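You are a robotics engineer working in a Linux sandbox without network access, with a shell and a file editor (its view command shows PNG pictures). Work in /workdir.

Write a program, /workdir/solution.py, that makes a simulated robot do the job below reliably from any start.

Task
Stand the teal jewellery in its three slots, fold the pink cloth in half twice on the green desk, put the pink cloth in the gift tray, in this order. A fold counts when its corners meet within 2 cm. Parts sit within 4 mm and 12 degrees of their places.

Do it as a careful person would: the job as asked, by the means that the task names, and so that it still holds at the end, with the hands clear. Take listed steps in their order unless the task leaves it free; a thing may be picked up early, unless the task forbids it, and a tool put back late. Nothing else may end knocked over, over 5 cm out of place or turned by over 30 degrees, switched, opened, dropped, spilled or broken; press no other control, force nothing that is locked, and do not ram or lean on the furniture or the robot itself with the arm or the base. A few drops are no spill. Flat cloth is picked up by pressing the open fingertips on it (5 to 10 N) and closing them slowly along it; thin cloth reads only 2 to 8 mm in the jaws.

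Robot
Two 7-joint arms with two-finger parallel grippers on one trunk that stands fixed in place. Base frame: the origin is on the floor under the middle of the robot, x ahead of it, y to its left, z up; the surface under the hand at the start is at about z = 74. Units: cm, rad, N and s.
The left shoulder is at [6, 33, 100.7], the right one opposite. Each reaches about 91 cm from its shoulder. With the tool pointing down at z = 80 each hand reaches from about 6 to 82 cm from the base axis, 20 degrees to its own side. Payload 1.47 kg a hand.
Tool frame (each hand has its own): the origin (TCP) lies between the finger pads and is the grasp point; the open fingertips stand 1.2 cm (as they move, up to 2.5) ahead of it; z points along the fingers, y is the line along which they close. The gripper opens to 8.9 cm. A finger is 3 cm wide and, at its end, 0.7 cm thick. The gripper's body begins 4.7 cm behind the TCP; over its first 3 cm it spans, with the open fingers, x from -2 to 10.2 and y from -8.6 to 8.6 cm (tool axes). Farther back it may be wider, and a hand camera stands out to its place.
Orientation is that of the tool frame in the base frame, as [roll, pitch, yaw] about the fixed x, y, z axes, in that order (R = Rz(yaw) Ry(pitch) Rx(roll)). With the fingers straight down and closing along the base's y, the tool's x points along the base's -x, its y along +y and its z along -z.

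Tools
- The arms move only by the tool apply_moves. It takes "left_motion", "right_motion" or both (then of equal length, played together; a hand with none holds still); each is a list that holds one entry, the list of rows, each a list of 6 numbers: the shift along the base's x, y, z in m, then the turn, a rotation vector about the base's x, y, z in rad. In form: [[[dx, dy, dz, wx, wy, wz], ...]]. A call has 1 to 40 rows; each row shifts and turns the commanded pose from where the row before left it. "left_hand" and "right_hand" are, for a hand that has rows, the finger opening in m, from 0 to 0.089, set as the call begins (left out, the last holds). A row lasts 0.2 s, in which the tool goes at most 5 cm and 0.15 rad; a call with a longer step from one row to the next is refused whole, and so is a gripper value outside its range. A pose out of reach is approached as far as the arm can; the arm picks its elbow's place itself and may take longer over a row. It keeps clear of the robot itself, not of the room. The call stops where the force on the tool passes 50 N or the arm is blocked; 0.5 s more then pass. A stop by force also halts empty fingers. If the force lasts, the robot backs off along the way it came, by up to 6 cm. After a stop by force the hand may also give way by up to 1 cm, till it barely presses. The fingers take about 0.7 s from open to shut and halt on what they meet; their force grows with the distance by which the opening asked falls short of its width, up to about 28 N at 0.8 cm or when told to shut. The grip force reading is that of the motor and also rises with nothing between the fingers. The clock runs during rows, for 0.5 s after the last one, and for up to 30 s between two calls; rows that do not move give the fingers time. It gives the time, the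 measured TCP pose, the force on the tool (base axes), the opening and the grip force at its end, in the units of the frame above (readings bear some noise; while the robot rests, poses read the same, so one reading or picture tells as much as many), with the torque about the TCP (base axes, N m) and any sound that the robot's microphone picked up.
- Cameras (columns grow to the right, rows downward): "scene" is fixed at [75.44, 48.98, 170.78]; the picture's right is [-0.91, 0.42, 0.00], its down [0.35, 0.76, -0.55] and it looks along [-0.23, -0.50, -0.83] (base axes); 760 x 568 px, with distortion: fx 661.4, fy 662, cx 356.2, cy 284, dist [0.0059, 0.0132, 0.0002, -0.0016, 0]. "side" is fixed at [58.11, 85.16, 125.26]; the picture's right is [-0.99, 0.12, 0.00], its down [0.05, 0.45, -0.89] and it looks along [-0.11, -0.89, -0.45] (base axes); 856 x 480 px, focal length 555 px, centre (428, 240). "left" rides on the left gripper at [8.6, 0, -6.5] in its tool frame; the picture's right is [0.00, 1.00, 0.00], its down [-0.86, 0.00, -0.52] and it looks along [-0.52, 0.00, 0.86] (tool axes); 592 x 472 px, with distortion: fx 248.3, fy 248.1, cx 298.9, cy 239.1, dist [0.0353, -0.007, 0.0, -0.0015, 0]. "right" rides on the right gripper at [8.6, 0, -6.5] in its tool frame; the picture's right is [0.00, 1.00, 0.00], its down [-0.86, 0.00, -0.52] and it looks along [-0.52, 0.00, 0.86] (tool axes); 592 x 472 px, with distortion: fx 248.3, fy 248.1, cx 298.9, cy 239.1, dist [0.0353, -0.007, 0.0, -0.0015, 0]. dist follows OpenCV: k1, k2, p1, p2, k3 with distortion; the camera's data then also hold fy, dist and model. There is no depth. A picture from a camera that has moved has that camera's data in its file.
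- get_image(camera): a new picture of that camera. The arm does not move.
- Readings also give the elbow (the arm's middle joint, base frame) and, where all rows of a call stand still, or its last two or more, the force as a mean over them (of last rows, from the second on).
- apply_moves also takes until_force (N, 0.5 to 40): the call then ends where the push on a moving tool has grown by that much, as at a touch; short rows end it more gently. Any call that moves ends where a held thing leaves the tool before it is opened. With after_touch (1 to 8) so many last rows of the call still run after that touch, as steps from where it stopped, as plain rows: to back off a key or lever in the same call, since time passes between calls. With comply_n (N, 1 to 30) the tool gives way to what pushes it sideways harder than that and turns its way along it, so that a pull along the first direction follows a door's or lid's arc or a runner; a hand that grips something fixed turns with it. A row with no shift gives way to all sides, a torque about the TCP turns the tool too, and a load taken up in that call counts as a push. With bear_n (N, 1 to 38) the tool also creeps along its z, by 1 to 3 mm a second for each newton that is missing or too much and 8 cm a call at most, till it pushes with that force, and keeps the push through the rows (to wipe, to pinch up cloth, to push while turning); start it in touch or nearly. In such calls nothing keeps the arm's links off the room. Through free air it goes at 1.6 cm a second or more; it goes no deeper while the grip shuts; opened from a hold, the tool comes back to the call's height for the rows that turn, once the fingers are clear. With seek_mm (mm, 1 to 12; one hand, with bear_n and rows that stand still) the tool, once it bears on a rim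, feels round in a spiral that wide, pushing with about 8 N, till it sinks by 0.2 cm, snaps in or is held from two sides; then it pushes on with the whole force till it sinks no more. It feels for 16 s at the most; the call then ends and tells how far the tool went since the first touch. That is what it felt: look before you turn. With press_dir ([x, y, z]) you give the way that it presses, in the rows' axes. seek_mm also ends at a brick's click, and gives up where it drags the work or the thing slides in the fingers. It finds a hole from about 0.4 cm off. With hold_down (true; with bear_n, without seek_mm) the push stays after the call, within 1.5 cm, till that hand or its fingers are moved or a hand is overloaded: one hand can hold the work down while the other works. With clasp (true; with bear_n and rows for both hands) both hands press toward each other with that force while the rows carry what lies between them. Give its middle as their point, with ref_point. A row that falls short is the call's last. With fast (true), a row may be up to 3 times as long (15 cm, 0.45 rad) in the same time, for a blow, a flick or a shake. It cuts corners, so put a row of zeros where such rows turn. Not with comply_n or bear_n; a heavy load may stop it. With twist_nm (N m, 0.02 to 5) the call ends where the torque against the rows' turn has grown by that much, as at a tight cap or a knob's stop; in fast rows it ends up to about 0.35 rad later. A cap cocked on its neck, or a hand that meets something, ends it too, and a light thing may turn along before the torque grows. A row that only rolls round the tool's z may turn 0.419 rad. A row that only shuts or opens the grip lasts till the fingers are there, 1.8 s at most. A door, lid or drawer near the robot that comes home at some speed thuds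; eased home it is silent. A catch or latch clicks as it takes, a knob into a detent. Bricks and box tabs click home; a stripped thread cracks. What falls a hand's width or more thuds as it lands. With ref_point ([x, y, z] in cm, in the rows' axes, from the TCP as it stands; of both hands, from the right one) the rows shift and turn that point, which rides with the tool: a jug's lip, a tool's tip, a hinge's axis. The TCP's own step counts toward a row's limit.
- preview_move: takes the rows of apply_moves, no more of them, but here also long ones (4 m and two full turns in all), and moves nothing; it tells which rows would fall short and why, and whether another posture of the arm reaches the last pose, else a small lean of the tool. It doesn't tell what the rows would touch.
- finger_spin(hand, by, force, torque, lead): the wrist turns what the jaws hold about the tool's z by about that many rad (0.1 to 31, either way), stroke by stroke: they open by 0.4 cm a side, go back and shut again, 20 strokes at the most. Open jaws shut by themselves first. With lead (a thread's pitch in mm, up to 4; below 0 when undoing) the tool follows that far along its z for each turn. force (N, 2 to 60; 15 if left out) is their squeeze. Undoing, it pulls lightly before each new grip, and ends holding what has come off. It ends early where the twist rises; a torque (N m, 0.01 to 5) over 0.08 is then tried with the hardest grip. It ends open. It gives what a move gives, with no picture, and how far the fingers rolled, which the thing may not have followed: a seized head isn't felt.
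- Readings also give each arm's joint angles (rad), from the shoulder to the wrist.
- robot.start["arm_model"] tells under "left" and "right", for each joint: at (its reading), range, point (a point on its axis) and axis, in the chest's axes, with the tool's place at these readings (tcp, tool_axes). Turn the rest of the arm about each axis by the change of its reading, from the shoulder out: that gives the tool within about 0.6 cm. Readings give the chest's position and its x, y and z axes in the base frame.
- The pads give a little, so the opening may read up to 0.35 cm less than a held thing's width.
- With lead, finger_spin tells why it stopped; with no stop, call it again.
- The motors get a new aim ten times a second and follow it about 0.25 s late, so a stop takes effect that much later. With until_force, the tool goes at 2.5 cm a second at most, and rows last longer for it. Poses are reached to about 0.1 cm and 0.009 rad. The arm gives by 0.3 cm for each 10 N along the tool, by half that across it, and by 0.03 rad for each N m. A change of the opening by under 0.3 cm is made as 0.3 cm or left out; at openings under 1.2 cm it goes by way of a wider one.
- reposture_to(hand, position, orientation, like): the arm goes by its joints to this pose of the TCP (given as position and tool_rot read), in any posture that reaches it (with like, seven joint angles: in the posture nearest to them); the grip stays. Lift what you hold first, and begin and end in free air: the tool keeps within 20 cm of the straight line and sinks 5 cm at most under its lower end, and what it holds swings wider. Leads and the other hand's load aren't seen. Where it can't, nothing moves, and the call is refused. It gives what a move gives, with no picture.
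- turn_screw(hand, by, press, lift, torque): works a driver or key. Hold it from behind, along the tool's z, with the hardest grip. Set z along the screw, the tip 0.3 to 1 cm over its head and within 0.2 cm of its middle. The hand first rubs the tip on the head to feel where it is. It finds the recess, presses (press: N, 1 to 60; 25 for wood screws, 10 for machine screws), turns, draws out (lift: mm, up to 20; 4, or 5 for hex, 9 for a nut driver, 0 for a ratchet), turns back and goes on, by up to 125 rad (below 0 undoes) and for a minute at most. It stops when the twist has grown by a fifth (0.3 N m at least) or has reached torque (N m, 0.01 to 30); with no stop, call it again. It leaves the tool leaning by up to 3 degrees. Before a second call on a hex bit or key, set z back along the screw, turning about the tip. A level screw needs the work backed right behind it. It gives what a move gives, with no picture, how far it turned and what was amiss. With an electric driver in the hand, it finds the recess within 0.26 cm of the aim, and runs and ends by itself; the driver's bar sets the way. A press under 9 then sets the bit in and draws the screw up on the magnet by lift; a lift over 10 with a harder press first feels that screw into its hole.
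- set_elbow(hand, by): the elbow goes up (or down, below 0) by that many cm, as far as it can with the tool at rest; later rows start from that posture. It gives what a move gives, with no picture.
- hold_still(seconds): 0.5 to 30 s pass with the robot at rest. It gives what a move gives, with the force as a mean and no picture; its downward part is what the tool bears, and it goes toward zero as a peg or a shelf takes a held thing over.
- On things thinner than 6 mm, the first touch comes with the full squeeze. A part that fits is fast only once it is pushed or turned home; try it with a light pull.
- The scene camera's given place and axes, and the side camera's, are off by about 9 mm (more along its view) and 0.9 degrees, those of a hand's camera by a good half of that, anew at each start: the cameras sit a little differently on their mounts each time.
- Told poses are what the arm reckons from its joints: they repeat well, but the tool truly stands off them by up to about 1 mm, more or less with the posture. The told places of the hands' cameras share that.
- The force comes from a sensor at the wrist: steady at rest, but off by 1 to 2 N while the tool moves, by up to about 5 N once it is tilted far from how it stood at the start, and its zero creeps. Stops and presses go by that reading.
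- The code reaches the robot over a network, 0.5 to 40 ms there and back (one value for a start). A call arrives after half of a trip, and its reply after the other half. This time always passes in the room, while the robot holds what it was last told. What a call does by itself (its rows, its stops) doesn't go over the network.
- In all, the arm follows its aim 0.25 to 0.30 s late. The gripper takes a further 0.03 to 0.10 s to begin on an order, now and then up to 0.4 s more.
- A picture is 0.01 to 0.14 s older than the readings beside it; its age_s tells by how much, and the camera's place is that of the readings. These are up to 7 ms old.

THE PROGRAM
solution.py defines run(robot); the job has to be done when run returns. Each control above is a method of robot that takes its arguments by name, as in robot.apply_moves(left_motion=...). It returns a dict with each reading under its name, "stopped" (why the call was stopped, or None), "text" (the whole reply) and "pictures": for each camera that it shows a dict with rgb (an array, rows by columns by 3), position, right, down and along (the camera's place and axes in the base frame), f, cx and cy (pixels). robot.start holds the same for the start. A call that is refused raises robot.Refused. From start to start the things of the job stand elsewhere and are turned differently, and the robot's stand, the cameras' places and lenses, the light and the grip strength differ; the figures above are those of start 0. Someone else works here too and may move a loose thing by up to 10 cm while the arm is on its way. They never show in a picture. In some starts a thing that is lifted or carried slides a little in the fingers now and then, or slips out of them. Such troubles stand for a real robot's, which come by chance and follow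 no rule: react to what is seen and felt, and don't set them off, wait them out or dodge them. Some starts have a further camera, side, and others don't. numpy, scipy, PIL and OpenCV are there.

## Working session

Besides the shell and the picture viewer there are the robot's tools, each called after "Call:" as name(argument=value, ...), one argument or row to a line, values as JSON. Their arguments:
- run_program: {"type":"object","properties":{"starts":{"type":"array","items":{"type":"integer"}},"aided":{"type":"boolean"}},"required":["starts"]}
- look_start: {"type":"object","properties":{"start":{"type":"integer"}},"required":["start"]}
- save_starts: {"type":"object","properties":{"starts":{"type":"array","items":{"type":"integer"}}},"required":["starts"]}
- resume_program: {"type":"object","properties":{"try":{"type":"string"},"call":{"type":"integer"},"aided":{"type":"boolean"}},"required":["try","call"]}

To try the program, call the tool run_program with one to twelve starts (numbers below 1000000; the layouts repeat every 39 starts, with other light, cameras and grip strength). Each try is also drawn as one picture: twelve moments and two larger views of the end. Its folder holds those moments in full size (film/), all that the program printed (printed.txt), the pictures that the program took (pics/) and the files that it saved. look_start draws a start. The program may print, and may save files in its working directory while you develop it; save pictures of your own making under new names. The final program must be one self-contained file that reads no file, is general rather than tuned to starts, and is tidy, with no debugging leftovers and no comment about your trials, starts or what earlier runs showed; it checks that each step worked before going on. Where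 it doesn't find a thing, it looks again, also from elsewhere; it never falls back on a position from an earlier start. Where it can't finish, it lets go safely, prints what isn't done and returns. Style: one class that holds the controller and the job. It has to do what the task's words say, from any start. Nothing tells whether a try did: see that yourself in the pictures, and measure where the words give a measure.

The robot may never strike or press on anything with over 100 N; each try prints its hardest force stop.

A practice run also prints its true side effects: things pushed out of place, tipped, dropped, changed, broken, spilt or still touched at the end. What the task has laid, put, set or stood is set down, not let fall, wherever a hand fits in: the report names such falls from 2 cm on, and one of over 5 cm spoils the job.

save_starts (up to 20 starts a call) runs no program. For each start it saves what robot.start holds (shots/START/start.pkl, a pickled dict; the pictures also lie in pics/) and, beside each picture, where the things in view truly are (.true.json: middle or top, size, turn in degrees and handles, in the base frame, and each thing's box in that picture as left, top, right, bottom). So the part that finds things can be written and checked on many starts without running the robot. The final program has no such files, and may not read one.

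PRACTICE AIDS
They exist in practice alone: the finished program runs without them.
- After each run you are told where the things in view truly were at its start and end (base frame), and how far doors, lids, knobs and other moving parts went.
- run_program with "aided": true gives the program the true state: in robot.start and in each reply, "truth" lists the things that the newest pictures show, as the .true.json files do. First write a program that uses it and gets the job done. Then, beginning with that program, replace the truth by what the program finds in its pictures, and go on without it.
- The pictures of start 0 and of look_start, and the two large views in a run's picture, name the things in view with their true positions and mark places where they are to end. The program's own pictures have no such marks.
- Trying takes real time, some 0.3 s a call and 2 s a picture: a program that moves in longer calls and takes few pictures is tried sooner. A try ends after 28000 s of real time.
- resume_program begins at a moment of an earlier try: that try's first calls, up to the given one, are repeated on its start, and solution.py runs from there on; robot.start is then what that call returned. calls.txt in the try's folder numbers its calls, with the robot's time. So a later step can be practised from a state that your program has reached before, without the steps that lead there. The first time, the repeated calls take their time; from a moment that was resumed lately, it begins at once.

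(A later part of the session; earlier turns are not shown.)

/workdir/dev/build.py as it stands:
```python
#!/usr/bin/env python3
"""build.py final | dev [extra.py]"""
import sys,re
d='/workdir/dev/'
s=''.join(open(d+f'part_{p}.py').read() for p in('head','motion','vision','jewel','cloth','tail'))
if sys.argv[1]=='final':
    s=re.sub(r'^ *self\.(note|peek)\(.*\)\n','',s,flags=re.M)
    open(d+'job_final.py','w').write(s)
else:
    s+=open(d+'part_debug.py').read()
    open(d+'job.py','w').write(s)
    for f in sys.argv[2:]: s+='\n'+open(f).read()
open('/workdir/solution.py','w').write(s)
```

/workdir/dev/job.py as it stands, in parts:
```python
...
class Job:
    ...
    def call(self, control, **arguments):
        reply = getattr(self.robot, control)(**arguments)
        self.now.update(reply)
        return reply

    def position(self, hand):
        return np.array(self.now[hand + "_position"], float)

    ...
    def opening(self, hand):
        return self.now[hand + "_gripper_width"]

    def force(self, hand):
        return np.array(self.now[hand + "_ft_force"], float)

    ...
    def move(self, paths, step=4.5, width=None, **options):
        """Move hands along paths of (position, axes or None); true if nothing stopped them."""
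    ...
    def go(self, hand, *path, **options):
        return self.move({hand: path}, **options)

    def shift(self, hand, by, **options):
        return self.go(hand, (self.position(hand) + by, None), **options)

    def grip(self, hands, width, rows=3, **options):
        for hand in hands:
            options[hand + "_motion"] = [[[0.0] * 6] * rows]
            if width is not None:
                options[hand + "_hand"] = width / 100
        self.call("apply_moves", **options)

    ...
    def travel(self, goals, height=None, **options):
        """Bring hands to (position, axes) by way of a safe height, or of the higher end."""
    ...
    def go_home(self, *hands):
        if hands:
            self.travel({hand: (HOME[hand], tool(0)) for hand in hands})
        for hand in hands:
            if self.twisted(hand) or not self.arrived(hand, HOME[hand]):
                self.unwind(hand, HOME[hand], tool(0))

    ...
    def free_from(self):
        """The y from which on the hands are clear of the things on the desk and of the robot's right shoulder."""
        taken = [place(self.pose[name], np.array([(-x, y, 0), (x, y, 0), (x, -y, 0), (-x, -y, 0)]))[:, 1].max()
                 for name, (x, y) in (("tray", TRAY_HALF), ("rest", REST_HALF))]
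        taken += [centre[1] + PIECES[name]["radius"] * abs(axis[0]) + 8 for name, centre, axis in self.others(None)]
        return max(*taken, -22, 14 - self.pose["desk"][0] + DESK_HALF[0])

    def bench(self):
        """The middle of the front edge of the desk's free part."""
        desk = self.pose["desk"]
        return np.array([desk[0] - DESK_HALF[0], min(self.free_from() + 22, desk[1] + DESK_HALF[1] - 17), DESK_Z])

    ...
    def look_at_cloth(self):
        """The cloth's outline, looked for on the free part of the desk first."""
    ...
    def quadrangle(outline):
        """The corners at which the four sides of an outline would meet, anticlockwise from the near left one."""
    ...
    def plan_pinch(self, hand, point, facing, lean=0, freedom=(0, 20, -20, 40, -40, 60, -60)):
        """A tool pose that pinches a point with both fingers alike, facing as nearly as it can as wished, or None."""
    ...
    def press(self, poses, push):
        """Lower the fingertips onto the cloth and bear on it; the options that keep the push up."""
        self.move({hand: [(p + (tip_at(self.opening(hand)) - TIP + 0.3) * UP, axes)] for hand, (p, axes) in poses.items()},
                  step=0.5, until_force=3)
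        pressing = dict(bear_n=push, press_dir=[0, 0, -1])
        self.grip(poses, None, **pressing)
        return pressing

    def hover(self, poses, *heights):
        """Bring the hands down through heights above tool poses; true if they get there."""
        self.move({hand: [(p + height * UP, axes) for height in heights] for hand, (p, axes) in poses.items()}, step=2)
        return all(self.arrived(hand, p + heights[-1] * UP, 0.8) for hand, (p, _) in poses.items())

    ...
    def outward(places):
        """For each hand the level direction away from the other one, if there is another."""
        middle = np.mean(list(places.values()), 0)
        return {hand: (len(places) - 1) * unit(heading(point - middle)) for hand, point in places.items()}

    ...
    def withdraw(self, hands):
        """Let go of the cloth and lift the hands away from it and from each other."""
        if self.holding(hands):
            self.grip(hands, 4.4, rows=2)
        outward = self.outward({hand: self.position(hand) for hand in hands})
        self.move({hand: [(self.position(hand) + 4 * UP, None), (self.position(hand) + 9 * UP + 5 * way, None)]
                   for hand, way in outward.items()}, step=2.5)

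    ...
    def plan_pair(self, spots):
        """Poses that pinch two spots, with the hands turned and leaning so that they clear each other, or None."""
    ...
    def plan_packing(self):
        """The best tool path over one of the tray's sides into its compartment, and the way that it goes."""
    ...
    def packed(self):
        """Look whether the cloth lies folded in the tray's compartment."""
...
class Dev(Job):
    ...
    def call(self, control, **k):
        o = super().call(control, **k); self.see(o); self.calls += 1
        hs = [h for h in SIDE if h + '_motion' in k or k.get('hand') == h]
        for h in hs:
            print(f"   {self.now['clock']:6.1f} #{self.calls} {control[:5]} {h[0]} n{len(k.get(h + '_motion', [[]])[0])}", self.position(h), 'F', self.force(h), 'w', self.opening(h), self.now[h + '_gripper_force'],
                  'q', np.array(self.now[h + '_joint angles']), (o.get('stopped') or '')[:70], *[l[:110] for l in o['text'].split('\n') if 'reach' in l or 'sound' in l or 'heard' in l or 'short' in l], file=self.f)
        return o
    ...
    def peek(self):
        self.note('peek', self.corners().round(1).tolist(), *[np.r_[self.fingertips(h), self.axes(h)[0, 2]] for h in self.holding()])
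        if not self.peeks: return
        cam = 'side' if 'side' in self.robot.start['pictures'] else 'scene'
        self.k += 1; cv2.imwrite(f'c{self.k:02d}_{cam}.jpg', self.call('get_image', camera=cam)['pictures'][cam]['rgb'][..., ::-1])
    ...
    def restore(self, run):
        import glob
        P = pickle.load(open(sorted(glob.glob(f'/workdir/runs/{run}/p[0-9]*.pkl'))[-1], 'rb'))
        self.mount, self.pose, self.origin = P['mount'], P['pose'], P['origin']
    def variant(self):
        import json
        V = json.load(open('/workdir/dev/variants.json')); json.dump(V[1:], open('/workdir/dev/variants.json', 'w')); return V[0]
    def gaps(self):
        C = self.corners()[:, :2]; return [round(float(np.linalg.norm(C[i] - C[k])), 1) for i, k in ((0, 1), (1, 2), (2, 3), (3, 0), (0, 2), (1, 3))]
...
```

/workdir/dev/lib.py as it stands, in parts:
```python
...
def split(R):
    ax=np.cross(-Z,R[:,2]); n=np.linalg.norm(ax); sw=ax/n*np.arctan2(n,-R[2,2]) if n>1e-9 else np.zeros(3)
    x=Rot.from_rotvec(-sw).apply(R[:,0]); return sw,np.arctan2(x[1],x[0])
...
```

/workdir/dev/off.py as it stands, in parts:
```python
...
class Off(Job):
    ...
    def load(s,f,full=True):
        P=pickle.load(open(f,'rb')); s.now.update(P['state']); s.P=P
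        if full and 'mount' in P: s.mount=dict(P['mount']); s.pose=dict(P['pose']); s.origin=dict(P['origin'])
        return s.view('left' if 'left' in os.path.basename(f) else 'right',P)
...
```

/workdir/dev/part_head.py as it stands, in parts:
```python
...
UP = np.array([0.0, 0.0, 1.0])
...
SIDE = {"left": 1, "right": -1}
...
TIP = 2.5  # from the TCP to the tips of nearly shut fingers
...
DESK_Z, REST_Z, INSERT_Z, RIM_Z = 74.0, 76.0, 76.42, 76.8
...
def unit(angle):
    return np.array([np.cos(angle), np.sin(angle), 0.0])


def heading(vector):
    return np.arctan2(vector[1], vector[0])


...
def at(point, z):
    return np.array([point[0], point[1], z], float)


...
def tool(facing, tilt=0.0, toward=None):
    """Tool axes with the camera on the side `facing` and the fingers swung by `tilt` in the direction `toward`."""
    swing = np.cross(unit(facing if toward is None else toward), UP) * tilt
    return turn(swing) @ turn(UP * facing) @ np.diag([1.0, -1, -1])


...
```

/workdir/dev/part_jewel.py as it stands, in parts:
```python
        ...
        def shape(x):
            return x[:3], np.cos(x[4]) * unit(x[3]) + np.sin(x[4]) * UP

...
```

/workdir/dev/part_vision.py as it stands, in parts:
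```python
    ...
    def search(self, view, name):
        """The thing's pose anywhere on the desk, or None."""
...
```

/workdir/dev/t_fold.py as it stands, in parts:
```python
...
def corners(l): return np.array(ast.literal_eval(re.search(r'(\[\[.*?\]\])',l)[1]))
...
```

```bash
cd /workdir; python3 - <<'E'
import pickle,glob
P=pickle.load(open(sorted(glob.glob('runs/076_start261/p[0-9]*.pkl'))[20],'rb'))
print(P['truth']['pink cloth'])
E
ls runs/076_start261 | grep -v '^[pc][0-9]' ; nproc; python3 -c "import mujoco" 2>&1 | tail -1
```

```text
{'name': 'pink cloth', 'centre': [54.7, 21.5, 75.9], 'corners': [[46.6, 28.2, 75.4], [56.3, 12.2, 74.1], [62.9, 13.9, 74.1], [53.6, 31.9, 74.1]], 'top_z': 80.7, 'own_corners': [[62.9, 13.9, 74.1], [52.4, 17.6, 74.1], [53.6, 31.9, 74.1], [49.7, 29.0, 76.9]], 'lies_open': 0.2}
calls.txt
film
film.png
log.txt
pics
printed.txt
solution.py
2
```

```bash
cd /workdir; cat > dev/x18.py <<'E'
def rel(j):
    C = j.corners(); return f"{(C - C.mean(0))[:, :2].round(1).tolist()} z {np.round(C[:, 2] - 74, 1)} max {max(j.gaps())}"
def MAIN(j):
    v = j.variant(); j.restore(v['run']); j.peeks = v.get('peeks', False)
    P = pickle.load(open(f"/workdir/runs/{v['run']}/{v['top']}_top.pkl", 'rb')); C0 = P['corners']; j.pose = P['pose']
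    Q = j.quadrangle(P['outline']); print({k: x for k, x in v.items() if k not in ('run', 'top')}, 'before', C0.round(1).tolist(), 'mid', Q.mean(0))
    line = unit(heading(Q[0] + Q[3] - Q[1] - Q[2])); h = 'right'
    pose = j.plan_pinch(h, Q.mean(0) + v.get('aside', 0) * line + [v.get('dx', 0), 0, 0], heading(line), 0, (0, 10, -10)); poses = {h: pose}
    j.go_home('left')
    j.travel({h: (pose[0] + 7 * UP, pose[1])}, width=v['w']); j.hover(poses, 1.2)
    pressing = j.press(poses, v['f']); j.grip(poses, v['w'] - v['g'], rows=1, **pressing)
    print('gathered', (j.corners() - C0)[:, 0].round(1), j.opening(h), j.T['pink cloth']['top_z'], j.position(h)[2], j.force(h)); j.peek()
    j.shift(h, v['up'] * UP); j.grip(poses, 0, rows=1)
    print('shut', (j.corners() - C0)[:, 0].round(1), j.opening(h), j.now[h + '_gripper_force'], j.position(h)[2], j.force(h)); j.peek()
    edge = at((j.bench()[0], j.free_from() + 13), DESK_Z); axes = tool(np.pi / 2)
    path = [(edge + [a, 0, z + TIP], axes) for a, z in ((-6, 16), (-4, 8), (3, 6), (11, 3), (17, v.get('low', 0.5)))]
    j.go(h, (at(j.position(h), DESK_Z + 19), None), path[0], step=2.5); j.call('hold_still', seconds=0.5); print('hang', rel(j), j.opening(h)); j.peek()
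    j.go(h, *path[1:], step=1.8); print('down', rel(j)); j.peek()
    j.grip([h], 3); j.shift(h, 9 * UP, step=2); print('left', rel(j), j.T['pink cloth']['top_z']); j.peek()
    j.look_at_cloth()
E
echo '[{"run":"064_start221","top":"c11","w":6.8,"g":3.8,"f":8,"up":0.55,"peeks":true}]' > dev/variants.json; python3 dev/build.py dev dev/x18.py
```

```text
(no output)
```

Call:
resume_program(
  try="064_start221",
  call=215,
  aided=true,
)

```text
start 221: the program ran to its end; ended at 499 s after 21 calls; force stops 0; side effects: none; picture: runs/077_start221/film.png
truly, at the start (base frame, cm): blue gift tray middle [49.5, -17.7, 75.4], turned -14.0 degrees; teal resin bangle middle [37.5, 26.7, 78.2], turned 100.0 degrees; teal resin ring middle [38.8, 19.4, 76.5], turned 100.0 degrees; teal resin pendant middle [39.7, 14.2, 76.7], turned 100.0 degrees; pink cloth middle [61.8, 19.8, 75.6], its own corners [[64.3, 10.0, 74.1], [56.7, 16.1, 74.1], [64.7, 31.3, 74.1], [68.5, 28.9, 74.1]], 27% lying open; green desk top [54.9, -6.2, 74.0], turned -90.0 degrees; gift tray top [48.6, -21.3, 74.4], turned -14.0 degrees; jewellery rest middle [38.4, 21.5, 75.0], turned -80.0 degrees; door lever middle [82.2, 56.2, 102.1], turned to -0.0 degrees (shut 0.0, open 40.0)
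truly, at the end (base frame, cm): blue gift tray middle [49.5, -17.7, 75.4], turned -14.0 degrees; teal resin bangle middle [68.1, -18.7, 78.2], turned 70.0 degrees; teal resin ring middle [65.4, -26.0, 76.5], turned 70.0 degrees; teal resin pendant middle [63.5, -30.9, 76.7], turned 69.0 degrees; pink cloth middle [42.0, 11.1, 74.5], its own corners [[34.7, 17.6, 74.6], [35.2, 18.2, 74.6], [35.2, 18.0, 74.6], [33.9, 15.8, 74.1]], 25% lying open; green desk top [54.9, -6.2, 74.0], turned -90.0 degrees; gift tray top [48.6, -21.3, 74.4], turned -14.0 degrees
truly, parts that move: door lever turns from 0 (shut) to 40 (open) degrees: -0 at the start, -0 to -0 on the way, -0 at the end
{'w': 6.8, 'g': 3.8, 'f': 8, 'up': 0.55, 'peeks': True} before [[32.4, 20.4, 74.1], [61.5, 20.1, 74.1], [61.4, 20.2, 74.1], [32.3, 19.6, 74.1]] mid [46.83 13.26 74.  ]
gathered [ 2.2 -1.6 -1.7  2. ] 3.04 77.2 76.59 [-1.   0.7  9.6]
shut [ 3.5 -2.9 -2.9  2.9] 0.32 6.3 76.58 [ 0.8 -0.1  3.9]
hang [[0.0, 0.1], [0.4, 0.3], [0.3, 0.9], [-0.9, -1.4]] z [4.2 4.4 4.  3.1] max 2.6 0.32
down [[-0.1, 0.2], [0.5, 0.8], [0.4, 0.6], [-0.8, -1.6]] z [0.7 0.7 0.7 0.1] max 2.7
left [[-0.0, 0.2], [0.5, 0.8], [0.5, 0.6], [-0.9, -1.6]] z [0.6 0.6 0.6 0.1] max 2.7 76.6
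```

```bash
cd /workdir; tail -32 runs/077*/log.txt | cut -c1-170; ls runs/077*/; python3 - <<'E'
import cv2,glob,numpy as np
fs=sorted(glob.glob('runs/077*/c*_s*.jpg'))
ims=[cv2.imread(f) for f in fs]; print([i.shape for i in ims])
ims=[cv2.resize(i,(640,int(640*i.shape[0]/i.shape[1]))) for i in ims]
while len(ims)%3: ims.append(ims[0]*0)
cv2.imwrite('view/a.png',np.vstack([np.hstack(ims[i:i+3]) for i in range(0,len(ims),3)]))
E
```

```text
    466.7 #1 apply l n6 [ 33.97  40.01 104.  ] F [-0.1 -0.3 -0.2] w 0.0 20.7 q [-0.03 -0.68 -0.15  2.41 -0.1   1.4  -0.14] 
    471.0 #2 apply r n16 [46.81 13.35 83.6 ] F [ 0.1 -0.4  0.8] w 6.8 0.1 q [ 0.44  0.7   0.53  1.54 -0.4   1.01 -0.47] 
    472.2 #3 apply r n3 [46.83 13.16 77.59] F [-0.1 -0.3  0.6] w 6.8 0.0 q [ 0.47  0.79  0.48  1.56 -0.44  0.91 -0.43] 
    473.3 #4 apply r n3 [46.85 13.23 76.2 ] F [-0.1 -0.1  0.6] w 6.8 0.0 q [ 0.47  0.82  0.48  1.55 -0.45  0.88 -0.44] 
    474.5 #5 apply r n3 [46.95 13.36 76.  ] F [-0.8 -1.5  7.6] w 6.88 1.4 q [ 0.47  0.83  0.48  1.55 -0.45  0.88 -0.44] 
    476.0 #6 apply r n1 [46.99 13.55 76.59] F [-1.   0.7  9.6] w 3.04 1.3 q [ 0.47  0.82  0.48  1.54 -0.45  0.89 -0.45] 
 476.0 #6 peek [[34.6, 20.8, 74.1], [59.9, 20.3, 74.1], [59.7, 20.4, 74.1], [34.3, 20.0, 74.1]]
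    476.9 #8 apply r n1 [46.92 13.23 76.6 ] F [0.6 0.3 2.5] w 3.0 0.4 q [ 0.47  0.81  0.48  1.55 -0.44  0.89 -0.45] 
    482.5 #9 apply r n1 [46.93 13.24 76.58] F [ 0.8 -0.1  3.9] w 0.32 6.3 q [ 0.47  0.81  0.48  1.56 -0.45  0.88 -0.44] 
 482.5 #9 peek [[35.9, 20.4, 74.1], [58.6, 19.9, 74.1], [58.5, 20.0, 74.1], [35.2, 19.5, 74.1]] [46.93 13.25 74.08 -0.  ]
    486.4 #11 apply r n17 [23.84 11.31 92.37] F [0.2 0.  0.4] w 0.32 5.9 q [ 0.46  0.1   0.74  2.08 -0.08  0.99 -0.32] 
 487.4 #12 peek [[23.4, 16.9, 78.2], [23.8, 17.1, 78.4], [23.7, 17.7, 78.0], [22.5, 15.4, 77.1]] [23.86 11.32 89.88 -0.01]
    491.8 #14 apply r n19 [46.9  11.39 77.03] F [-0.2  0.1  1.2] w 0.32 6.4 q [ 0.44  0.75  0.46  1.64 -0.41  0.84 -0.49] 
 491.8 #14 peek [[34.7, 17.6, 74.7], [35.3, 18.2, 74.7], [35.2, 18.0, 74.7], [34.0, 15.8, 74.1]] [46.9  11.41 74.53  0.  ]
    493.2 #16 apply r n3 [46.89 11.39 77.03] F [-0.1  0.   0.6] w 3.0 0.2 q [ 0.44  0.75  0.46  1.64 -0.42  0.84 -0.49] 
    494.8 #17 apply r n5 [46.87 11.29 86.02] F [0.1 0.1 0.4] w 3.0 0.1 q [ 0.41  0.61  0.52  1.6  -0.34  1.02 -0.54] 
 494.8 #17 peek [[34.7, 17.6, 74.6], [35.2, 18.2, 74.6], [35.2, 18.0, 74.6], [33.9, 15.8, 74.1]]
    499.3 #19 apply l n15 [ 39.95  34.29 105.08] F [ 0.4  0.  -0.9] w 0.0 21.0 q [ 0.01 -0.9  -0.05  2.69 -0.03  0.85 -0.01] 
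    499.3 #19 apply r n15 [ 39.86   6.45 104.92] F [-0.3 -0.6  0.4] w 0.0 20.6 q [ 0.56 -0.08  0.44  2.01 -0.47  0.98  1.22] 
 499.3 #20 pic 1 left
 499.3 #21 pic 2 right
 499.3 #21 TOP 6 0.25 [[34.7, 17.6, 74.6], [35.2, 18.2, 74.6], [35.2, 18.0, 74.6], [33.9, 15.8, 74.1]] [0.8, 0.2, 2.6, 2.0, 0.6, 2.7]
 499.3 #21 real 83.34
c01_scene.jpg
c02_scene.jpg
c03_scene.jpg
c04_scene.jpg
c05_scene.jpg
c06_top.jpg
c06_top.pkl
calls.txt
film
film.png
log.txt
p001_left.jpg
p001_left.pkl
p002_right.jpg
p002_right.pkl
pics
printed.txt
solution.py
[(568, 760, 3), (568, 760, 3), (568, 760, 3), (568, 760, 3), (568, 760, 3)]
```

View /workdir/view/a.png

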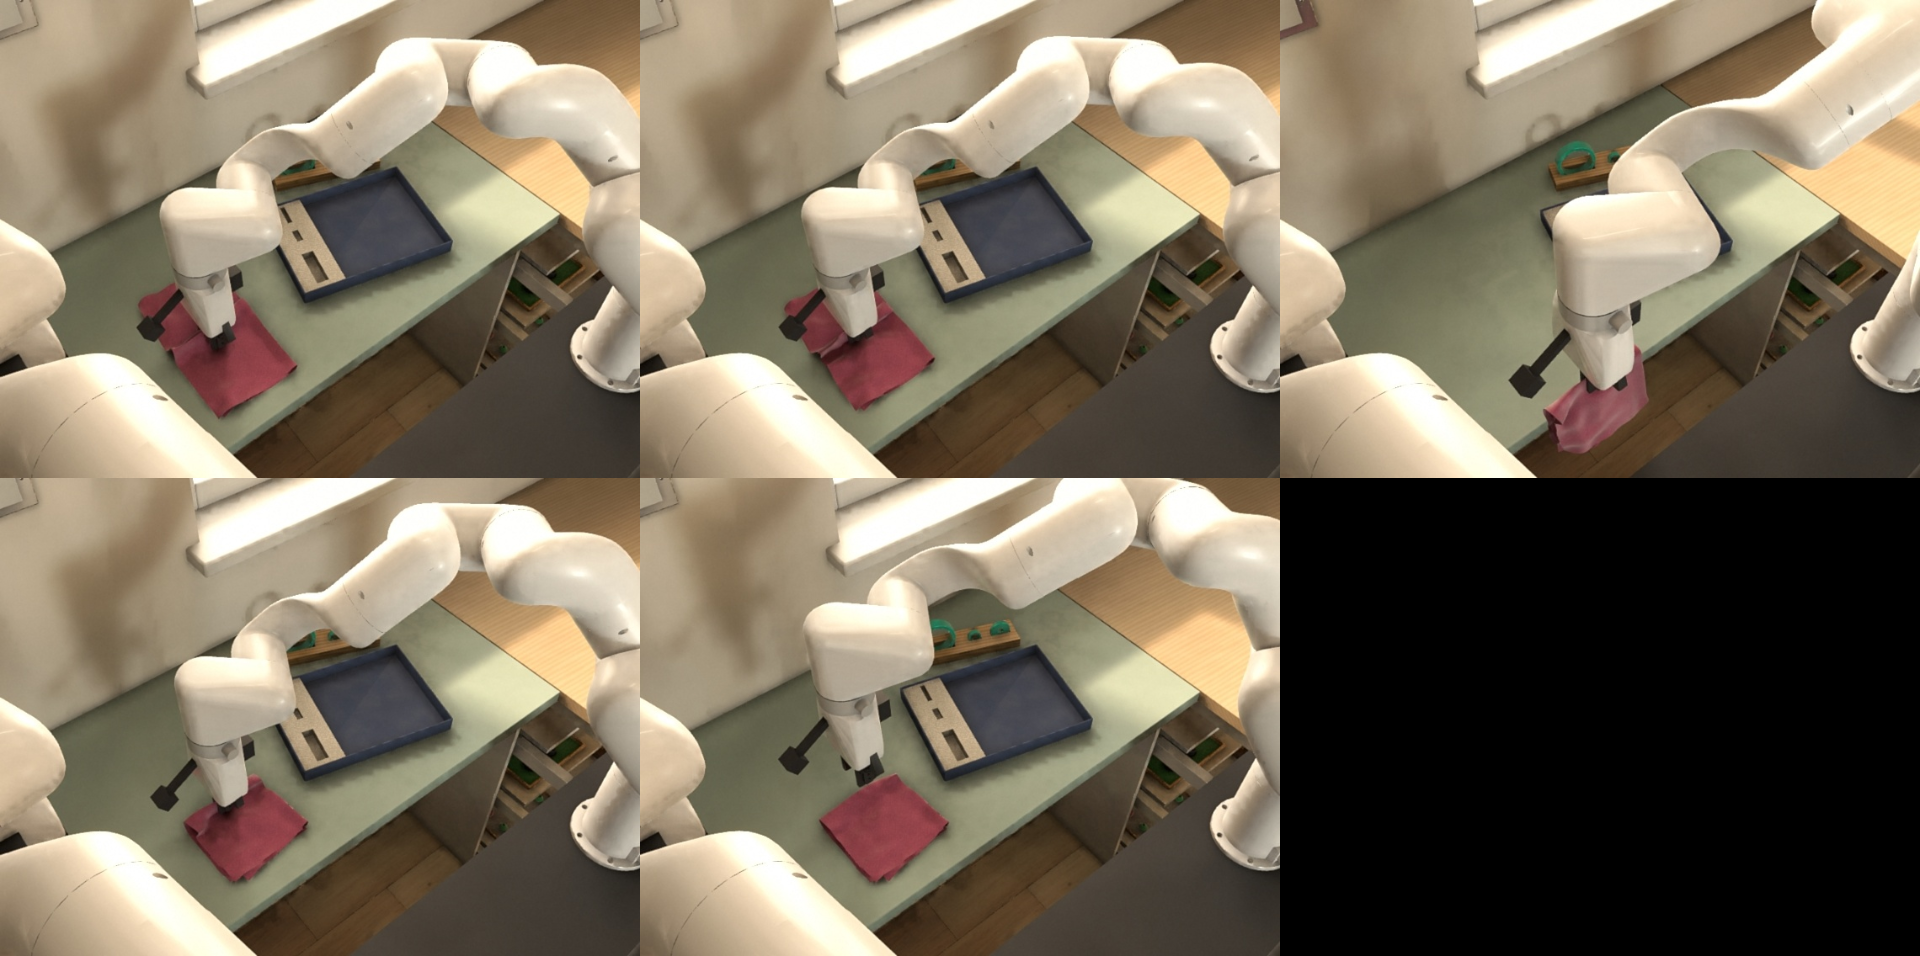

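```bash
cd /workdir; cat > dev/x18.py <<'E'
def rel(j):
    C = j.corners(); return f"{(C - C.mean(0))[:, :2].round(1).tolist()} z {np.round(C[:, 2] - 74, 1)} max {max(j.gaps())} top {j.T['pink cloth']['top_z'] - 74:.1f}"
def ridge(j, h, pose, v):
    poses = {h: pose}; C0 = j.corners()
    j.travel({h: (pose[0] + 5 * UP, pose[1])}, width=v['w']); j.hover(poses, 1.2)
    pressing = j.press(poses, v['f']); j.grip(poses, v['w'] - v['g'], rows=1, **pressing)
    print(' gathered', (j.corners() - C0)[:, 0].round(1), j.opening(h), j.T['pink cloth']['top_z'], j.position(h)[2]); j.peek()
    j.shift(h, v['up'] * UP); j.grip(poses, 0, rows=1)
    print(' shut', (j.corners() - C0)[:, 0].round(1), j.opening(h), j.now[h + '_gripper_force'], j.position(h)[2], j.force(h)); j.peek()
def tamp(j, h, point, facing, opening=8.9):
    pose = j.plan_pinch(h, point, facing, 0, (0, 10, -10)); poses = {h: pose}
    j.travel({h: (pose[0] + 4 * UP, pose[1])}, width=opening); j.hover(poses, 1.2); j.press(poses, 6); print(' pressed', rel(j)); j.shift(h, 5 * UP)
def MAIN(j):
    v = j.variant(); j.restore(v['run']); j.peeks = v.get('peeks', False)
    P = pickle.load(open(f"/workdir/runs/{v['run']}/{v['top']}_top.pkl", 'rb')); C0 = P['corners']; j.pose = P['pose']
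    Q = j.quadrangle(P['outline']); print({k: x for k, x in v.items() if k not in ('run', 'top')})
    line = unit(heading(Q[0] + Q[3] - Q[1] - Q[2])); h = 'right'
    j.go_home('left')
    ridge(j, h, j.plan_pinch(h, Q.mean(0) + v.get('aside', 0) * line + [v.get('dx', 0), 0, 0], heading(line), 0, (0, 10, -10)), v)
    edge = at((j.bench()[0], j.free_from() + 13), DESK_Z); axes = tool(np.pi / 2)
    path = [(edge + [a, v.get('aside', 0), z + TIP], axes) for a, z in ((-6, 16), (-4, 8), (3, 6), (11, 3), (17, v.get('low', 0.8)))]
    j.go(h, (at(j.position(h), DESK_Z + 19), None), path[0], step=2.5); j.call('hold_still', seconds=0.5); print('hang', rel(j), j.opening(h)); j.peek()
    j.go(h, *path[1:], step=1.8); print('down', rel(j)); j.peek()
    j.grip([h], 2.3); j.go(h, (j.position(h) + [3, 0, 0], None), (j.position(h) + [3, 0, 5], None), step=1.8); print('brushed', rel(j)); j.peek()
    tamp(j, h, edge + [18, 0, 0], 0); print('tamp 2', rel(j))
    tamp(j, h, edge + [12, -6, 0], np.pi / 2); print('tamp 1', rel(j))
    Q = j.quadrangle(j.look_at_cloth()); print(Q[:, :2].round(1).tolist()); j.go_home('left')
    line = unit(heading(Q[0] + Q[3] - Q[1] - Q[2])); pose = j.plan_pinch(h, Q.mean(0), heading(line), 0, (0, 10, -10))
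    ridge(j, h, pose, v); print('pinched', rel(j))
    j.shift(h, 7 * UP, step=1.5); print('lifted', rel(j)); j.peek()
    j.go(h, (pose[0] + [5, 0, 7], None), (pose[0] + [5, 0, 0.5], None), step=1.5); print('set', rel(j)); j.peek()
    j.grip([h], 2); pressing = j.press({h: (pose[0] + [5, 0, 0], pose[1])}, 5); j.grip([h], 8.9, rows=6, **pressing); j.shift(h, 6 * UP); print('smoothed', rel(j))
    j.look_at_cloth()
E
echo '[{"run":"064_start221","top":"c11","w":6.8,"g":3.8,"f":8,"up":1.0}]' > dev/variants.json; python3 dev/build.py dev dev/x18.py
```

```text
(no output)
```

Call:
resume_program(
  try="064_start221",
  call=215,
  aided=true,
)

```text
start 221: the program ran to its end; ended at 542 s after 44 calls; force stops 0; side effects: none; picture: runs/078_start221/film.png
truly, at the start (base frame, cm): blue gift tray middle [49.5, -17.7, 75.4], turned -14.0 degrees; teal resin bangle middle [37.5, 26.7, 78.2], turned 100.0 degrees; teal resin ring middle [38.8, 19.4, 76.5], turned 100.0 degrees; teal resin pendant middle [39.7, 14.2, 76.7], turned 100.0 degrees; pink cloth middle [61.8, 19.8, 75.6], its own corners [[64.3, 10.0, 74.1], [56.7, 16.1, 74.1], [64.7, 31.3, 74.1], [68.5, 28.9, 74.1]], 27% lying open; green desk top [54.9, -6.2, 74.0], turned -90.0 degrees; gift tray top [48.6, -21.3, 74.4], turned -14.0 degrees; jewellery rest middle [38.4, 21.5, 75.0], turned -80.0 degrees; door lever middle [82.2, 56.2, 102.1], turned to -0.0 degrees (shut 0.0, open 40.0)
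truly, at the end (base frame, cm): blue gift tray middle [49.5, -17.7, 75.4], turned -14.0 degrees; teal resin bangle middle [68.1, -18.7, 78.2], turned 70.0 degrees; teal resin ring middle [65.4, -26.0, 76.5], turned 70.0 degrees; teal resin pendant middle [63.5, -30.9, 76.7], turned 69.0 degrees; pink cloth middle [48.6, 11.1, 74.9], its own corners [[41.8, 17.8, 74.1], [45.8, 13.9, 74.9], [44.2, 17.3, 74.3], [40.9, 15.2, 74.1]], 23% lying open; green desk top [54.9, -6.2, 74.0], turned -90.0 degrees; gift tray top [48.6, -21.3, 74.4], turned -14.0 degrees
truly, parts that move: door lever turns from 0 (shut) to 40 (open) degrees: -0 at the start, -0 to -0 on the way, -0 at the end
{'w': 6.8, 'g': 3.8, 'f': 8, 'up': 1.0}
 gathered [ 2.1 -1.6 -1.6  2. ] 3.0 77.3 76.6
 shut [ 2.9 -2.7 -2.7  2.7] 0.29 25.9 76.98 [0.  0.1 0.4]
hang [[-0.5, 0.3], [0.7, -0.2], [0.4, 0.3], [-0.7, -0.5]] z [4.1 4.2 3.8 3.8] max 1.4 top 18.8 0.29
down [[-0.3, 0.3], [0.7, 0.2], [0.1, 0.0], [-0.6, -0.5]] z [0.1 0.1 0.1 0.1] max 1.5 top 4.1
brushed [[-0.1, 0.2], [0.8, 0.3], [0.0, 0.0], [-0.6, -0.6]] z [0.2 0.2 0.2 0.2] max 1.7 top 1.9
 pressed [[-0.1, 0.2], [0.7, 0.3], [0.0, 0.0], [-0.7, -0.5]] z [0.3 0.2 0.2 0.2] max 1.6 top 1.6
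tamp 2 [[-0.1, 0.2], [0.7, 0.2], [0.0, 0.0], [-0.7, -0.6]] z [0.3 0.2 0.2 0.2] max 1.6 top 1.5
 pressed [[-0.0, 0.2], [0.7, 0.3], [0.1, 0.1], [-0.7, -0.5]] z [0.2 0.1 0.2 0.1] max 1.6 top 1.5
tamp 1 [[-0.0, 0.2], [0.7, 0.2], [0.1, 0.0], [-0.7, -0.6]] z [0.3 0.1 0.2 0.1] max 1.6 top 1.5
[[35.2, 18.0], [35.6, 3.0], [50.5, 3.9], [50.0, 18.5]]
 gathered [1.2 1.1 1.1 1.3] 3.04 76.9 76.69
 shut [1.  0.6 0.7 1.3] 0.36 26.1 77.28 [ 0.  -0.3  1.5]
pinched [[0.1, -0.1], [0.4, 0.7], [-0.1, 0.2], [-0.3, -0.9]] z [0.4 0.2 0.2 0.4] max 1.7 top 3.8
lifted [[-0.2, 0.6], [0.3, -0.6], [0.0, 0.2], [-0.2, -0.3]] z [3.6 1.9 1.9 2. ] max 1.3 top 10.5
set [[-1.7, 0.7], [2.3, -1.0], [0.3, 0.6], [-0.9, -0.2]] z [2.4 0.7 0.8 0.2] max 4.3 top 4.0
smoothed [[-1.4, 1.8], [2.6, -2.2], [1.0, 1.2], [-2.3, -0.9]] z [0.1 0.9 0.3 0.1] max 5.6 top 2.6
```

```bash
cd /workdir; ls runs/078*/ | grep jpg; python3 - <<'E'
import cv2,glob,numpy as np
d=glob.glob('runs/078*')[0]
ims=[cv2.imread(f'{d}/{n}') for n in ('p001_left.jpg','p002_right.jpg','p003_left.jpg','p004_right.jpg')]
out=[]
for im in ims:
    m=(im[...,2].astype(int)>1.5*im[...,1])&(im[...,2]>90); m[:, :5]=0
    n,lab,st,ce=cv2.connectedComponentsWithStats(m.astype(np.uint8)); k=1+np.argmax(st[1:,4]); x,y=ce[k].astype(int)
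    c=cv2.getRectSubPix(im,(180,180),(float(x),float(y))); out.append(cv2.resize(c,(500,500),interpolation=cv2.INTER_CUBIC))
cv2.imwrite('view/a.png',np.vstack([np.hstack(out[:2]),np.hstack(out[2:])]))
E
```

```text
c01_top.jpg
c02_top.jpg
p001_left.jpg
p002_right.jpg
p003_left.jpg
p004_right.jpg
```

View /workdir/view/a.png

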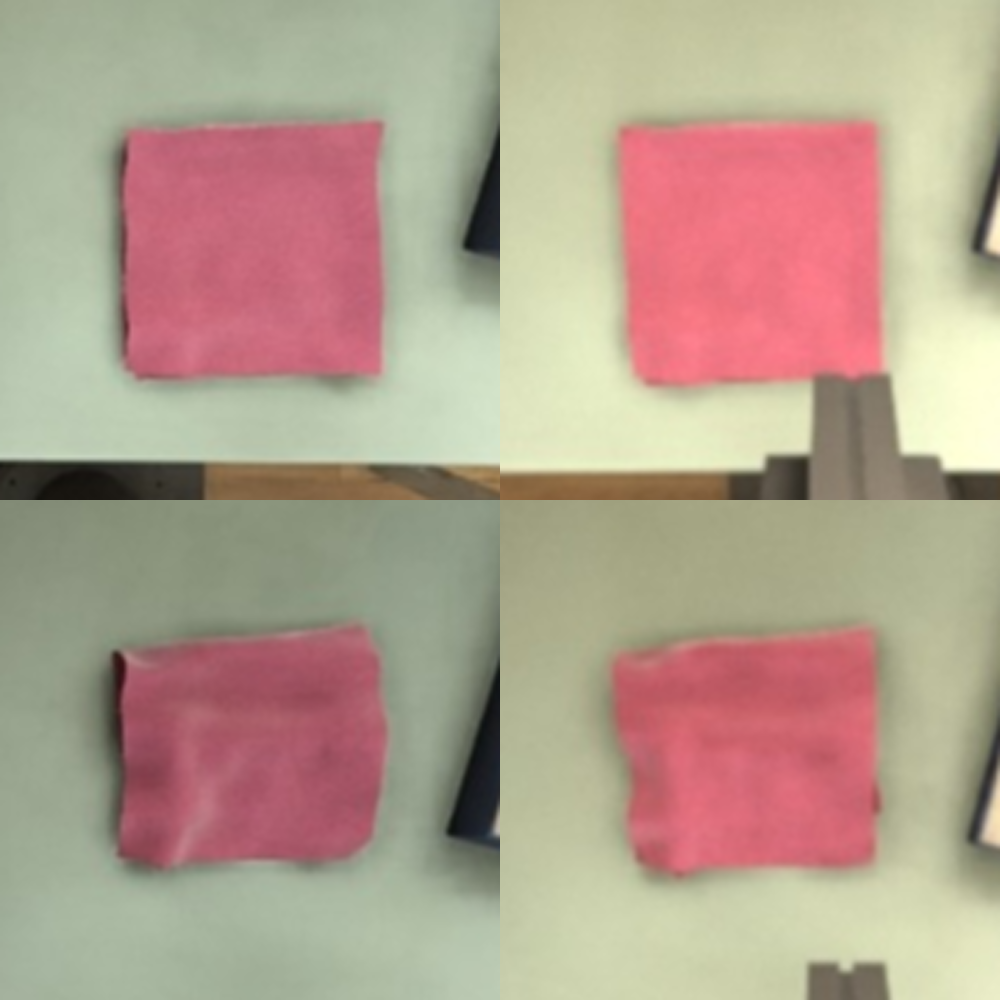

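```bash
cd /workdir; python3 - <<'E'
s=open('dev/x18.py').read()
a=s.index("    j.grip([h], 2.3); j.go")
s=s[:a]+'''    here = j.position(h); j.grip([h], 3); j.shift(h, 6 * UP, step=2); print('left', rel(j))
    Q = j.quadrangle(j.look_at_cloth()); print(Q[:, :2].round(1).tolist())
    way = unit(heading(Q[0] - Q[2]))
    for k in range(v.get('n', 1)):
        poses = j.plan_pair(dict(left=Q[0] - v.get('s', 6.5) * way, right=Q[2] + 3 * way))
        out = j.outward({x: p for x, (p, _) in poses.items()})
        j.travel({x: (p + 7 * UP + 3 * out[x], R) for x, (p, R) in poses.items()}, width=0); j.hover(poses, 4, 1.2)
        pressing = j.press(poses, v['push']); print(' pressed', rel(j))
        j.move(dict(left=[(j.position('left') + (v.get('s', 6.5) + 2) * way, None)], right=[(j.position('right'), None)]), step=0.8, **pressing)
        print(' stroked', rel(j), j.corners().mean(0), j.force('left'), j.force('right'))
        j.withdraw(SIDE); print('ironed', rel(j))
    Q = j.quadrangle(j.look_at_cloth()); print(Q[:, :2].round(1).tolist())
    j.go_home('left'); j.travel({h: (at(here, 84), axes)}, width=4.5); j.hover({h: (at(here, DESK_Z + TIP), axes)}, 0.45); j.grip([h], 0, rows=1)
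    print('regrip', rel(j), j.opening(h), j.now[h + '_gripper_force'])
    here, (path, way) = j.position(h), j.plan_packing(); body = unit(np.pi)
    j.go(h, (here + 3 * body + 6 * UP, None), (at(here + 5 * body, DESK_Z + 26), None), (at(path[0][0], DESK_Z + 26), path[0][1]), path[0], step=2.5)
    print('hang', rel(j)); j.go(h, *path[1:], step=1.8); print('down', rel(j))
    j.grip([h], 2.3); j.go(h, (j.position(h) + 2 * unit(way), None), (j.position(h) + 2 * unit(way) + 8 * UP, None), step=1.8); print('packed', rel(j))
    j.packed()
'''
open('dev/x18.py','w').write(s)
E
echo '[{"run":"064_start221","top":"c11","w":6.8,"g":3.8,"f":8,"up":1.0,"push":4,"low":0.6}]' > dev/variants.json; python3 dev/build.py dev dev/x18.py
```

```text
(no output)
```

Call:
resume_program(
  try="064_start221",
  call=215,
  aided=true,
)

```text
start 221: the program ran to its end; ended at 551 s after 40 calls; force stops 0; side effects: none; picture: runs/079_start221/film.png
truly, at the start (base frame, cm): blue gift tray middle [49.5, -17.7, 75.4], turned -14.0 degrees; teal resin bangle middle [37.5, 26.7, 78.2], turned 100.0 degrees; teal resin ring middle [38.8, 19.4, 76.5], turned 100.0 degrees; teal resin pendant middle [39.7, 14.2, 76.7], turned 100.0 degrees; pink cloth middle [61.8, 19.8, 75.6], its own corners [[64.3, 10.0, 74.1], [56.7, 16.1, 74.1], [64.7, 31.3, 74.1], [68.5, 28.9, 74.1]], 27% lying open; green desk top [54.9, -6.2, 74.0], turned -90.0 degrees; gift tray top [48.6, -21.3, 74.4], turned -14.0 degrees; jewellery rest middle [38.4, 21.5, 75.0], turned -80.0 degrees; door lever middle [82.2, 56.2, 102.1], turned to -0.0 degrees (shut 0.0, open 40.0)
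truly, at the end (base frame, cm): blue gift tray middle [49.5, -17.7, 75.4], turned -14.0 degrees; teal resin bangle middle [68.1, -18.7, 78.2], turned 70.0 degrees; teal resin ring middle [65.4, -26.0, 76.5], turned 70.0 degrees; teal resin pendant middle [63.5, -30.9, 76.7], turned 69.0 degrees; pink cloth middle [49.1, -21.4, 74.9], its own corners [[52.0, -30.9, 74.5], [55.0, -28.3, 75.2], [53.5, -31.2, 74.5], [53.9, -28.2, 75.0]], 26% lying open; green desk top [54.9, -6.2, 74.0], turned -90.0 degrees; gift tray top [48.6, -21.3, 74.4], turned -14.0 degrees; jewellery rest middle [66.1, -24.1, 75.0], turned -110.0 degrees
truly, parts that move: door lever turns from 0 (shut) to 40 (open) degrees: -0 at the start, -0 to -0 on the way, -0 at the end
{'w': 6.8, 'g': 3.8, 'f': 8, 'up': 1.0, 'push': 4, 'low': 0.6}
 gathered [ 2.5 -1.6 -1.6  2.4] 3.0 77.3 76.57
 shut [ 3.1 -3.  -3.   2.5] 0.29 25.6 76.83 [0.1 0.  1.2]
hang [[-0.1, 0.7], [0.6, -0.3], [0.4, 0.5], [-0.8, -0.9]] z [4.8 4.7 4.2 3.5] max 1.8 top 18.8 0.29
down [[0.0, 0.5], [0.5, 0.5], [0.4, 0.1], [-1.0, -1.2]] z [0.4 0.4 0.4 0.1] max 2.3 top 3.8
left [[0.1, 0.5], [0.5, 0.5], [0.3, 0.1], [-1.0, -1.2]] z [0.3 0.3 0.3 0.1] max 2.3 top 2.4
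[[34.6, 18.4], [35.6, 3.5], [50.0, 4.6], [49.7, 18.9]]
 pressed [[0.0, 0.5], [0.5, 0.5], [0.4, 0.1], [-1.0, -1.2]] z [0.5 0.5 0.4 0.1] max 2.3 top 1.9
 stroked [[-1.7, 1.8], [1.3, 0.1], [1.1, -0.6], [-0.5, -1.4]] z [0.  0.1 0.1 0.1] max 3.7 top 2.1 [34.35 19.05 74.07] [ 2.7 -2.2  2.9] [-1.5  2.   4. ]
ironed [[-1.0, 0.9], [0.7, 0.5], [0.6, -0.1], [-0.5, -1.3]] z [0.1 0.3 0.3 0.1] max 2.3 top 2.0
[[34.2, 19.0], [35.6, 4.4], [49.4, 4.2], [48.5, 18.5]]
regrip [[0.0, 0.9], [0.1, 0.4], [0.0, -0.1], [-0.1, -1.3]] z [0.2 0.2 0.2 0.4] max 2.3 top 4.0 0.29 26.0
hang [[0.2, -0.9], [-1.7, 0.8], [-1.2, 0.4], [2.7, -0.2]] z [7.7 6.5 6.5 7.4] max 4.5 top 20.9
down [[-1.2, -1.3], [1.0, 1.3], [-0.5, -1.5], [0.6, 1.5]] z [0.5 1.1 0.5 1.1] max 3.4 top 3.3
packed [[-1.6, -1.2], [1.4, 1.4], [-0.1, -1.5], [0.3, 1.5]] z [0.5 1.2 0.5 1. ] max 4.0 top 3.3
```

```bash
cd /workdir; cat > dev/t_f1.py <<'E'
import glob,re,sys,ast,numpy as np
def corners(l): return np.array(ast.literal_eval(re.search(r'(\[\[.*?\]\])',l)[1]))
def gap(C):
    d=lambda i,k: np.linalg.norm((C[i]-C[k])[:2])
    return min(((d(0,1),d(2,3)),(d(0,3),d(1,2))),key=max)
for run in sys.argv[1:]:
  out=[]
  for f in sorted(glob.glob(f'/workdir/runs/{run}*/log.txt')):
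    prev=None
    for l in open(f):
        w=l.split()
        if len(w)>5 and w[2]=='TOP' and w[4]!='None':
            try: C=corners(l)
            except Exception: continue
            a=float(w[4])
            if prev and prev[0]>0.93 and 0.44<a<0.55 and max(gap(C))<6:
                P=prev[1]; out.append('%s:%.1f/%.1f(d%.1f,%.1f)'%(f.split('/')[-2][-3:],*gap(C),41.3-np.linalg.norm(P[0]-P[2]),41.3-np.linalg.norm(P[1]-P[3])))
            prev=a,C
  print(run,*out)
E
python3 dev/t_f1.py 05[0-9] 060 061 062 063 064 076; python3 - <<'E'
import glob,json,numpy as np
R={}
for f in sorted(glob.glob('/workdir/shots/*/**/*.true.json',recursive=True)):
    s=int(f.split('/')[3]); d=json.load(open(f)); d=d if isinstance(d,list) else d.get('things',d)
    for t in d:
        if t['name'] in('blue gift tray','green desk'): R.setdefault(s%39,{})[t['name']]=t
for k in sorted(R):
    r=R[k]
    if len(r)==2:
        t,d=r['blue gift tray'],r['green desk']; c=t.get('centre') or t.get('middle'); dc=d.get('centre') or d.get('top')
        print(k,'front %.0f'%(dc[0]-25),'tray dx %.0f y %.0f (desk %.0f) yaw'%(c[0]-dc[0]+25,c[1],dc[1]),[v for n,v in t.items() if 'turn' in n or 'yaw' in n],end=' | ')
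E
```

```text
05[0-9] 200:5.9/0.7(d1.3,2.3) 201:0.4/0.3(d0.3,0.5) 201:0.4/0.6(d0.7,3.5) 203:0.3/0.6(d0.4,0.7) 205:0.5/0.7(d0.7,1.7) 205:0.4/0.1(d1.1,0.6) 206:1.6/0.5(d0.3,1.0) 208:0.8/0.4(d-0.0,1.1) 209:0.3/0.9(d1.4,1.5) 210:1.6/0.2(d0.6,1.6)
060
061
062
063 131:0.6/0.5(d1.1,1.3) 218:1.1/0.3(d1.1,0.7) 219:0.8/0.6(d0.9,2.5) 220:1.2/1.8(d0.0,2.1) 220:1.5/1.2(d-0.3,2.1)
064 221:0.8/0.1(d0.1,2.3) 222:0.3/1.9(d0.8,1.7) 228:0.2/0.6(d0.4,0.8) 229:1.3/1.7(d1.2,2.0) 243:0.9/1.1(d1.2,1.8)
076 237:0.9/0.4(d1.1,1.4) 241:2.2/0.8(d0.3,2.3) 241:0.5/1.8(d1.5,2.5) 247:0.4/1.0(d-0.2,1.3) 248:1.3/0.5(d0.1,1.2) 259:1.6/0.3(d0.8,0.3) 260:0.5/0.3(d1.3,0.9) 261:2.2/0.4(d-0.1,0.9) 261:2.1/0.7(d-0.2,0.6) 269:1.6/0.2(d0.6,2.3) 271:1.0/2.8(d0.5,3.7) 272:2.1/0.4(d-0.1,1.6) 272:0.5/0.4(d1.4,1.2) 282:2.1/0.7(d0.4,2.9)
0 front 40 tray dx 26 y -38 (desk -6) yaw [-33.0] | 1 front 40 tray dx 26 y -24 (desk -11) yaw [-151.0] | 2 front 35 tray dx 23 y -38 (desk -6) yaw [175.0] | 3 front 30 tray dx 20 y -32 (desk -11) yaw [-14.0] | 4 front 30 tray dx 26 y -32 (desk -16) yaw [21.0] | 5 front 40 tray dx 26 y -60 (desk -21) yaw [92.0] | 6 front 40 tray dx 28 y -20 (desk -6) yaw [155.0] | 7 front 35 tray dx 24 y -28 (desk -6) yaw [28.0] | 8 front 35 tray dx 26 y -36 (desk -6) yaw [-46.0] | 9 front 50 tray dx 24 y -28 (desk -1) yaw [50.0] | 10 front 35 tray dx 19 y -30 (desk -21) yaw [-178.0] | 11 front 25 tray dx 28 y -25 (desk -6) yaw [-137.0] | 12 front 35 tray dx 28 y -35 (desk -6) yaw [7.0] | 13 front 50 tray dx 16 y -39 (desk -6) yaw [0.0] | 14 front 40 tray dx 29 y -22 (desk -11) yaw [-48.0] | 15 front 30 tray dx 28 y -25 (desk -6) yaw [-89.0] | 16 front 30 tray dx 26 y -21 (desk -11) yaw [147.0] | 17 front 35 tray dx 22 y -36 (desk -6) yaw [78.0] | 18 front 40 tray dx 24 y -19 (desk -6) yaw [-112.0] | 19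 front 35 tray dx 25 y -41 (desk -16) yaw [-141.0] | 20 front 35 tray dx 20 y -28 (desk -6) yaw [153.0] | 21 front 35 tray dx 21 y -30 (desk -6) yaw [59.0] | 22 front 50 tray dx 23 y -28 (desk -11) yaw [76.0] | 23 front 35 tray dx 25 y -21 (desk -6) yaw [90.0] | 24 front 35 tray dx 26 y -40 (desk -16) yaw [18.0] | 25 front 30 tray dx 25 y -45 (desk -21) yaw [107.0] | 26 front 30 tray dx 20 y -18 (desk -6) yaw [-14.0] | 27 front 25 tray dx 20 y -28 (desk -6) yaw [-8.0] | 28 front 35 tray dx 26 y -23 (desk -16) yaw [-87.0] | 29 front 35 tray dx 24 y -27 (desk -6) yaw [-165.0] | 30 front 30 tray dx 20 y -29 (desk -6) yaw [-149.0] | 31 front 35 tray dx 22 y -37 (desk -11) yaw [-7.0] | 32 front 40 tray dx 27 y -30 (desk -11) yaw [136.0] | 33 front 35 tray dx 24 y -23 (desk -6) yaw [-121.0] | 34 front 40 tray dx 21 y -36 (desk -16) yaw [-45.0] | 35 front 45 tray dx 27 y -16 (desk -6) yaw [21.0] | 36 front 40 tray dx 26 y -25 (desk -6) yaw [135.0] | 37 front 40 tray dx 21 y -24 (desk -11) yaw [-18.0] | 38 front 25 tray dx 25 y -45 (desk -16) yaw [74.0] | 
```

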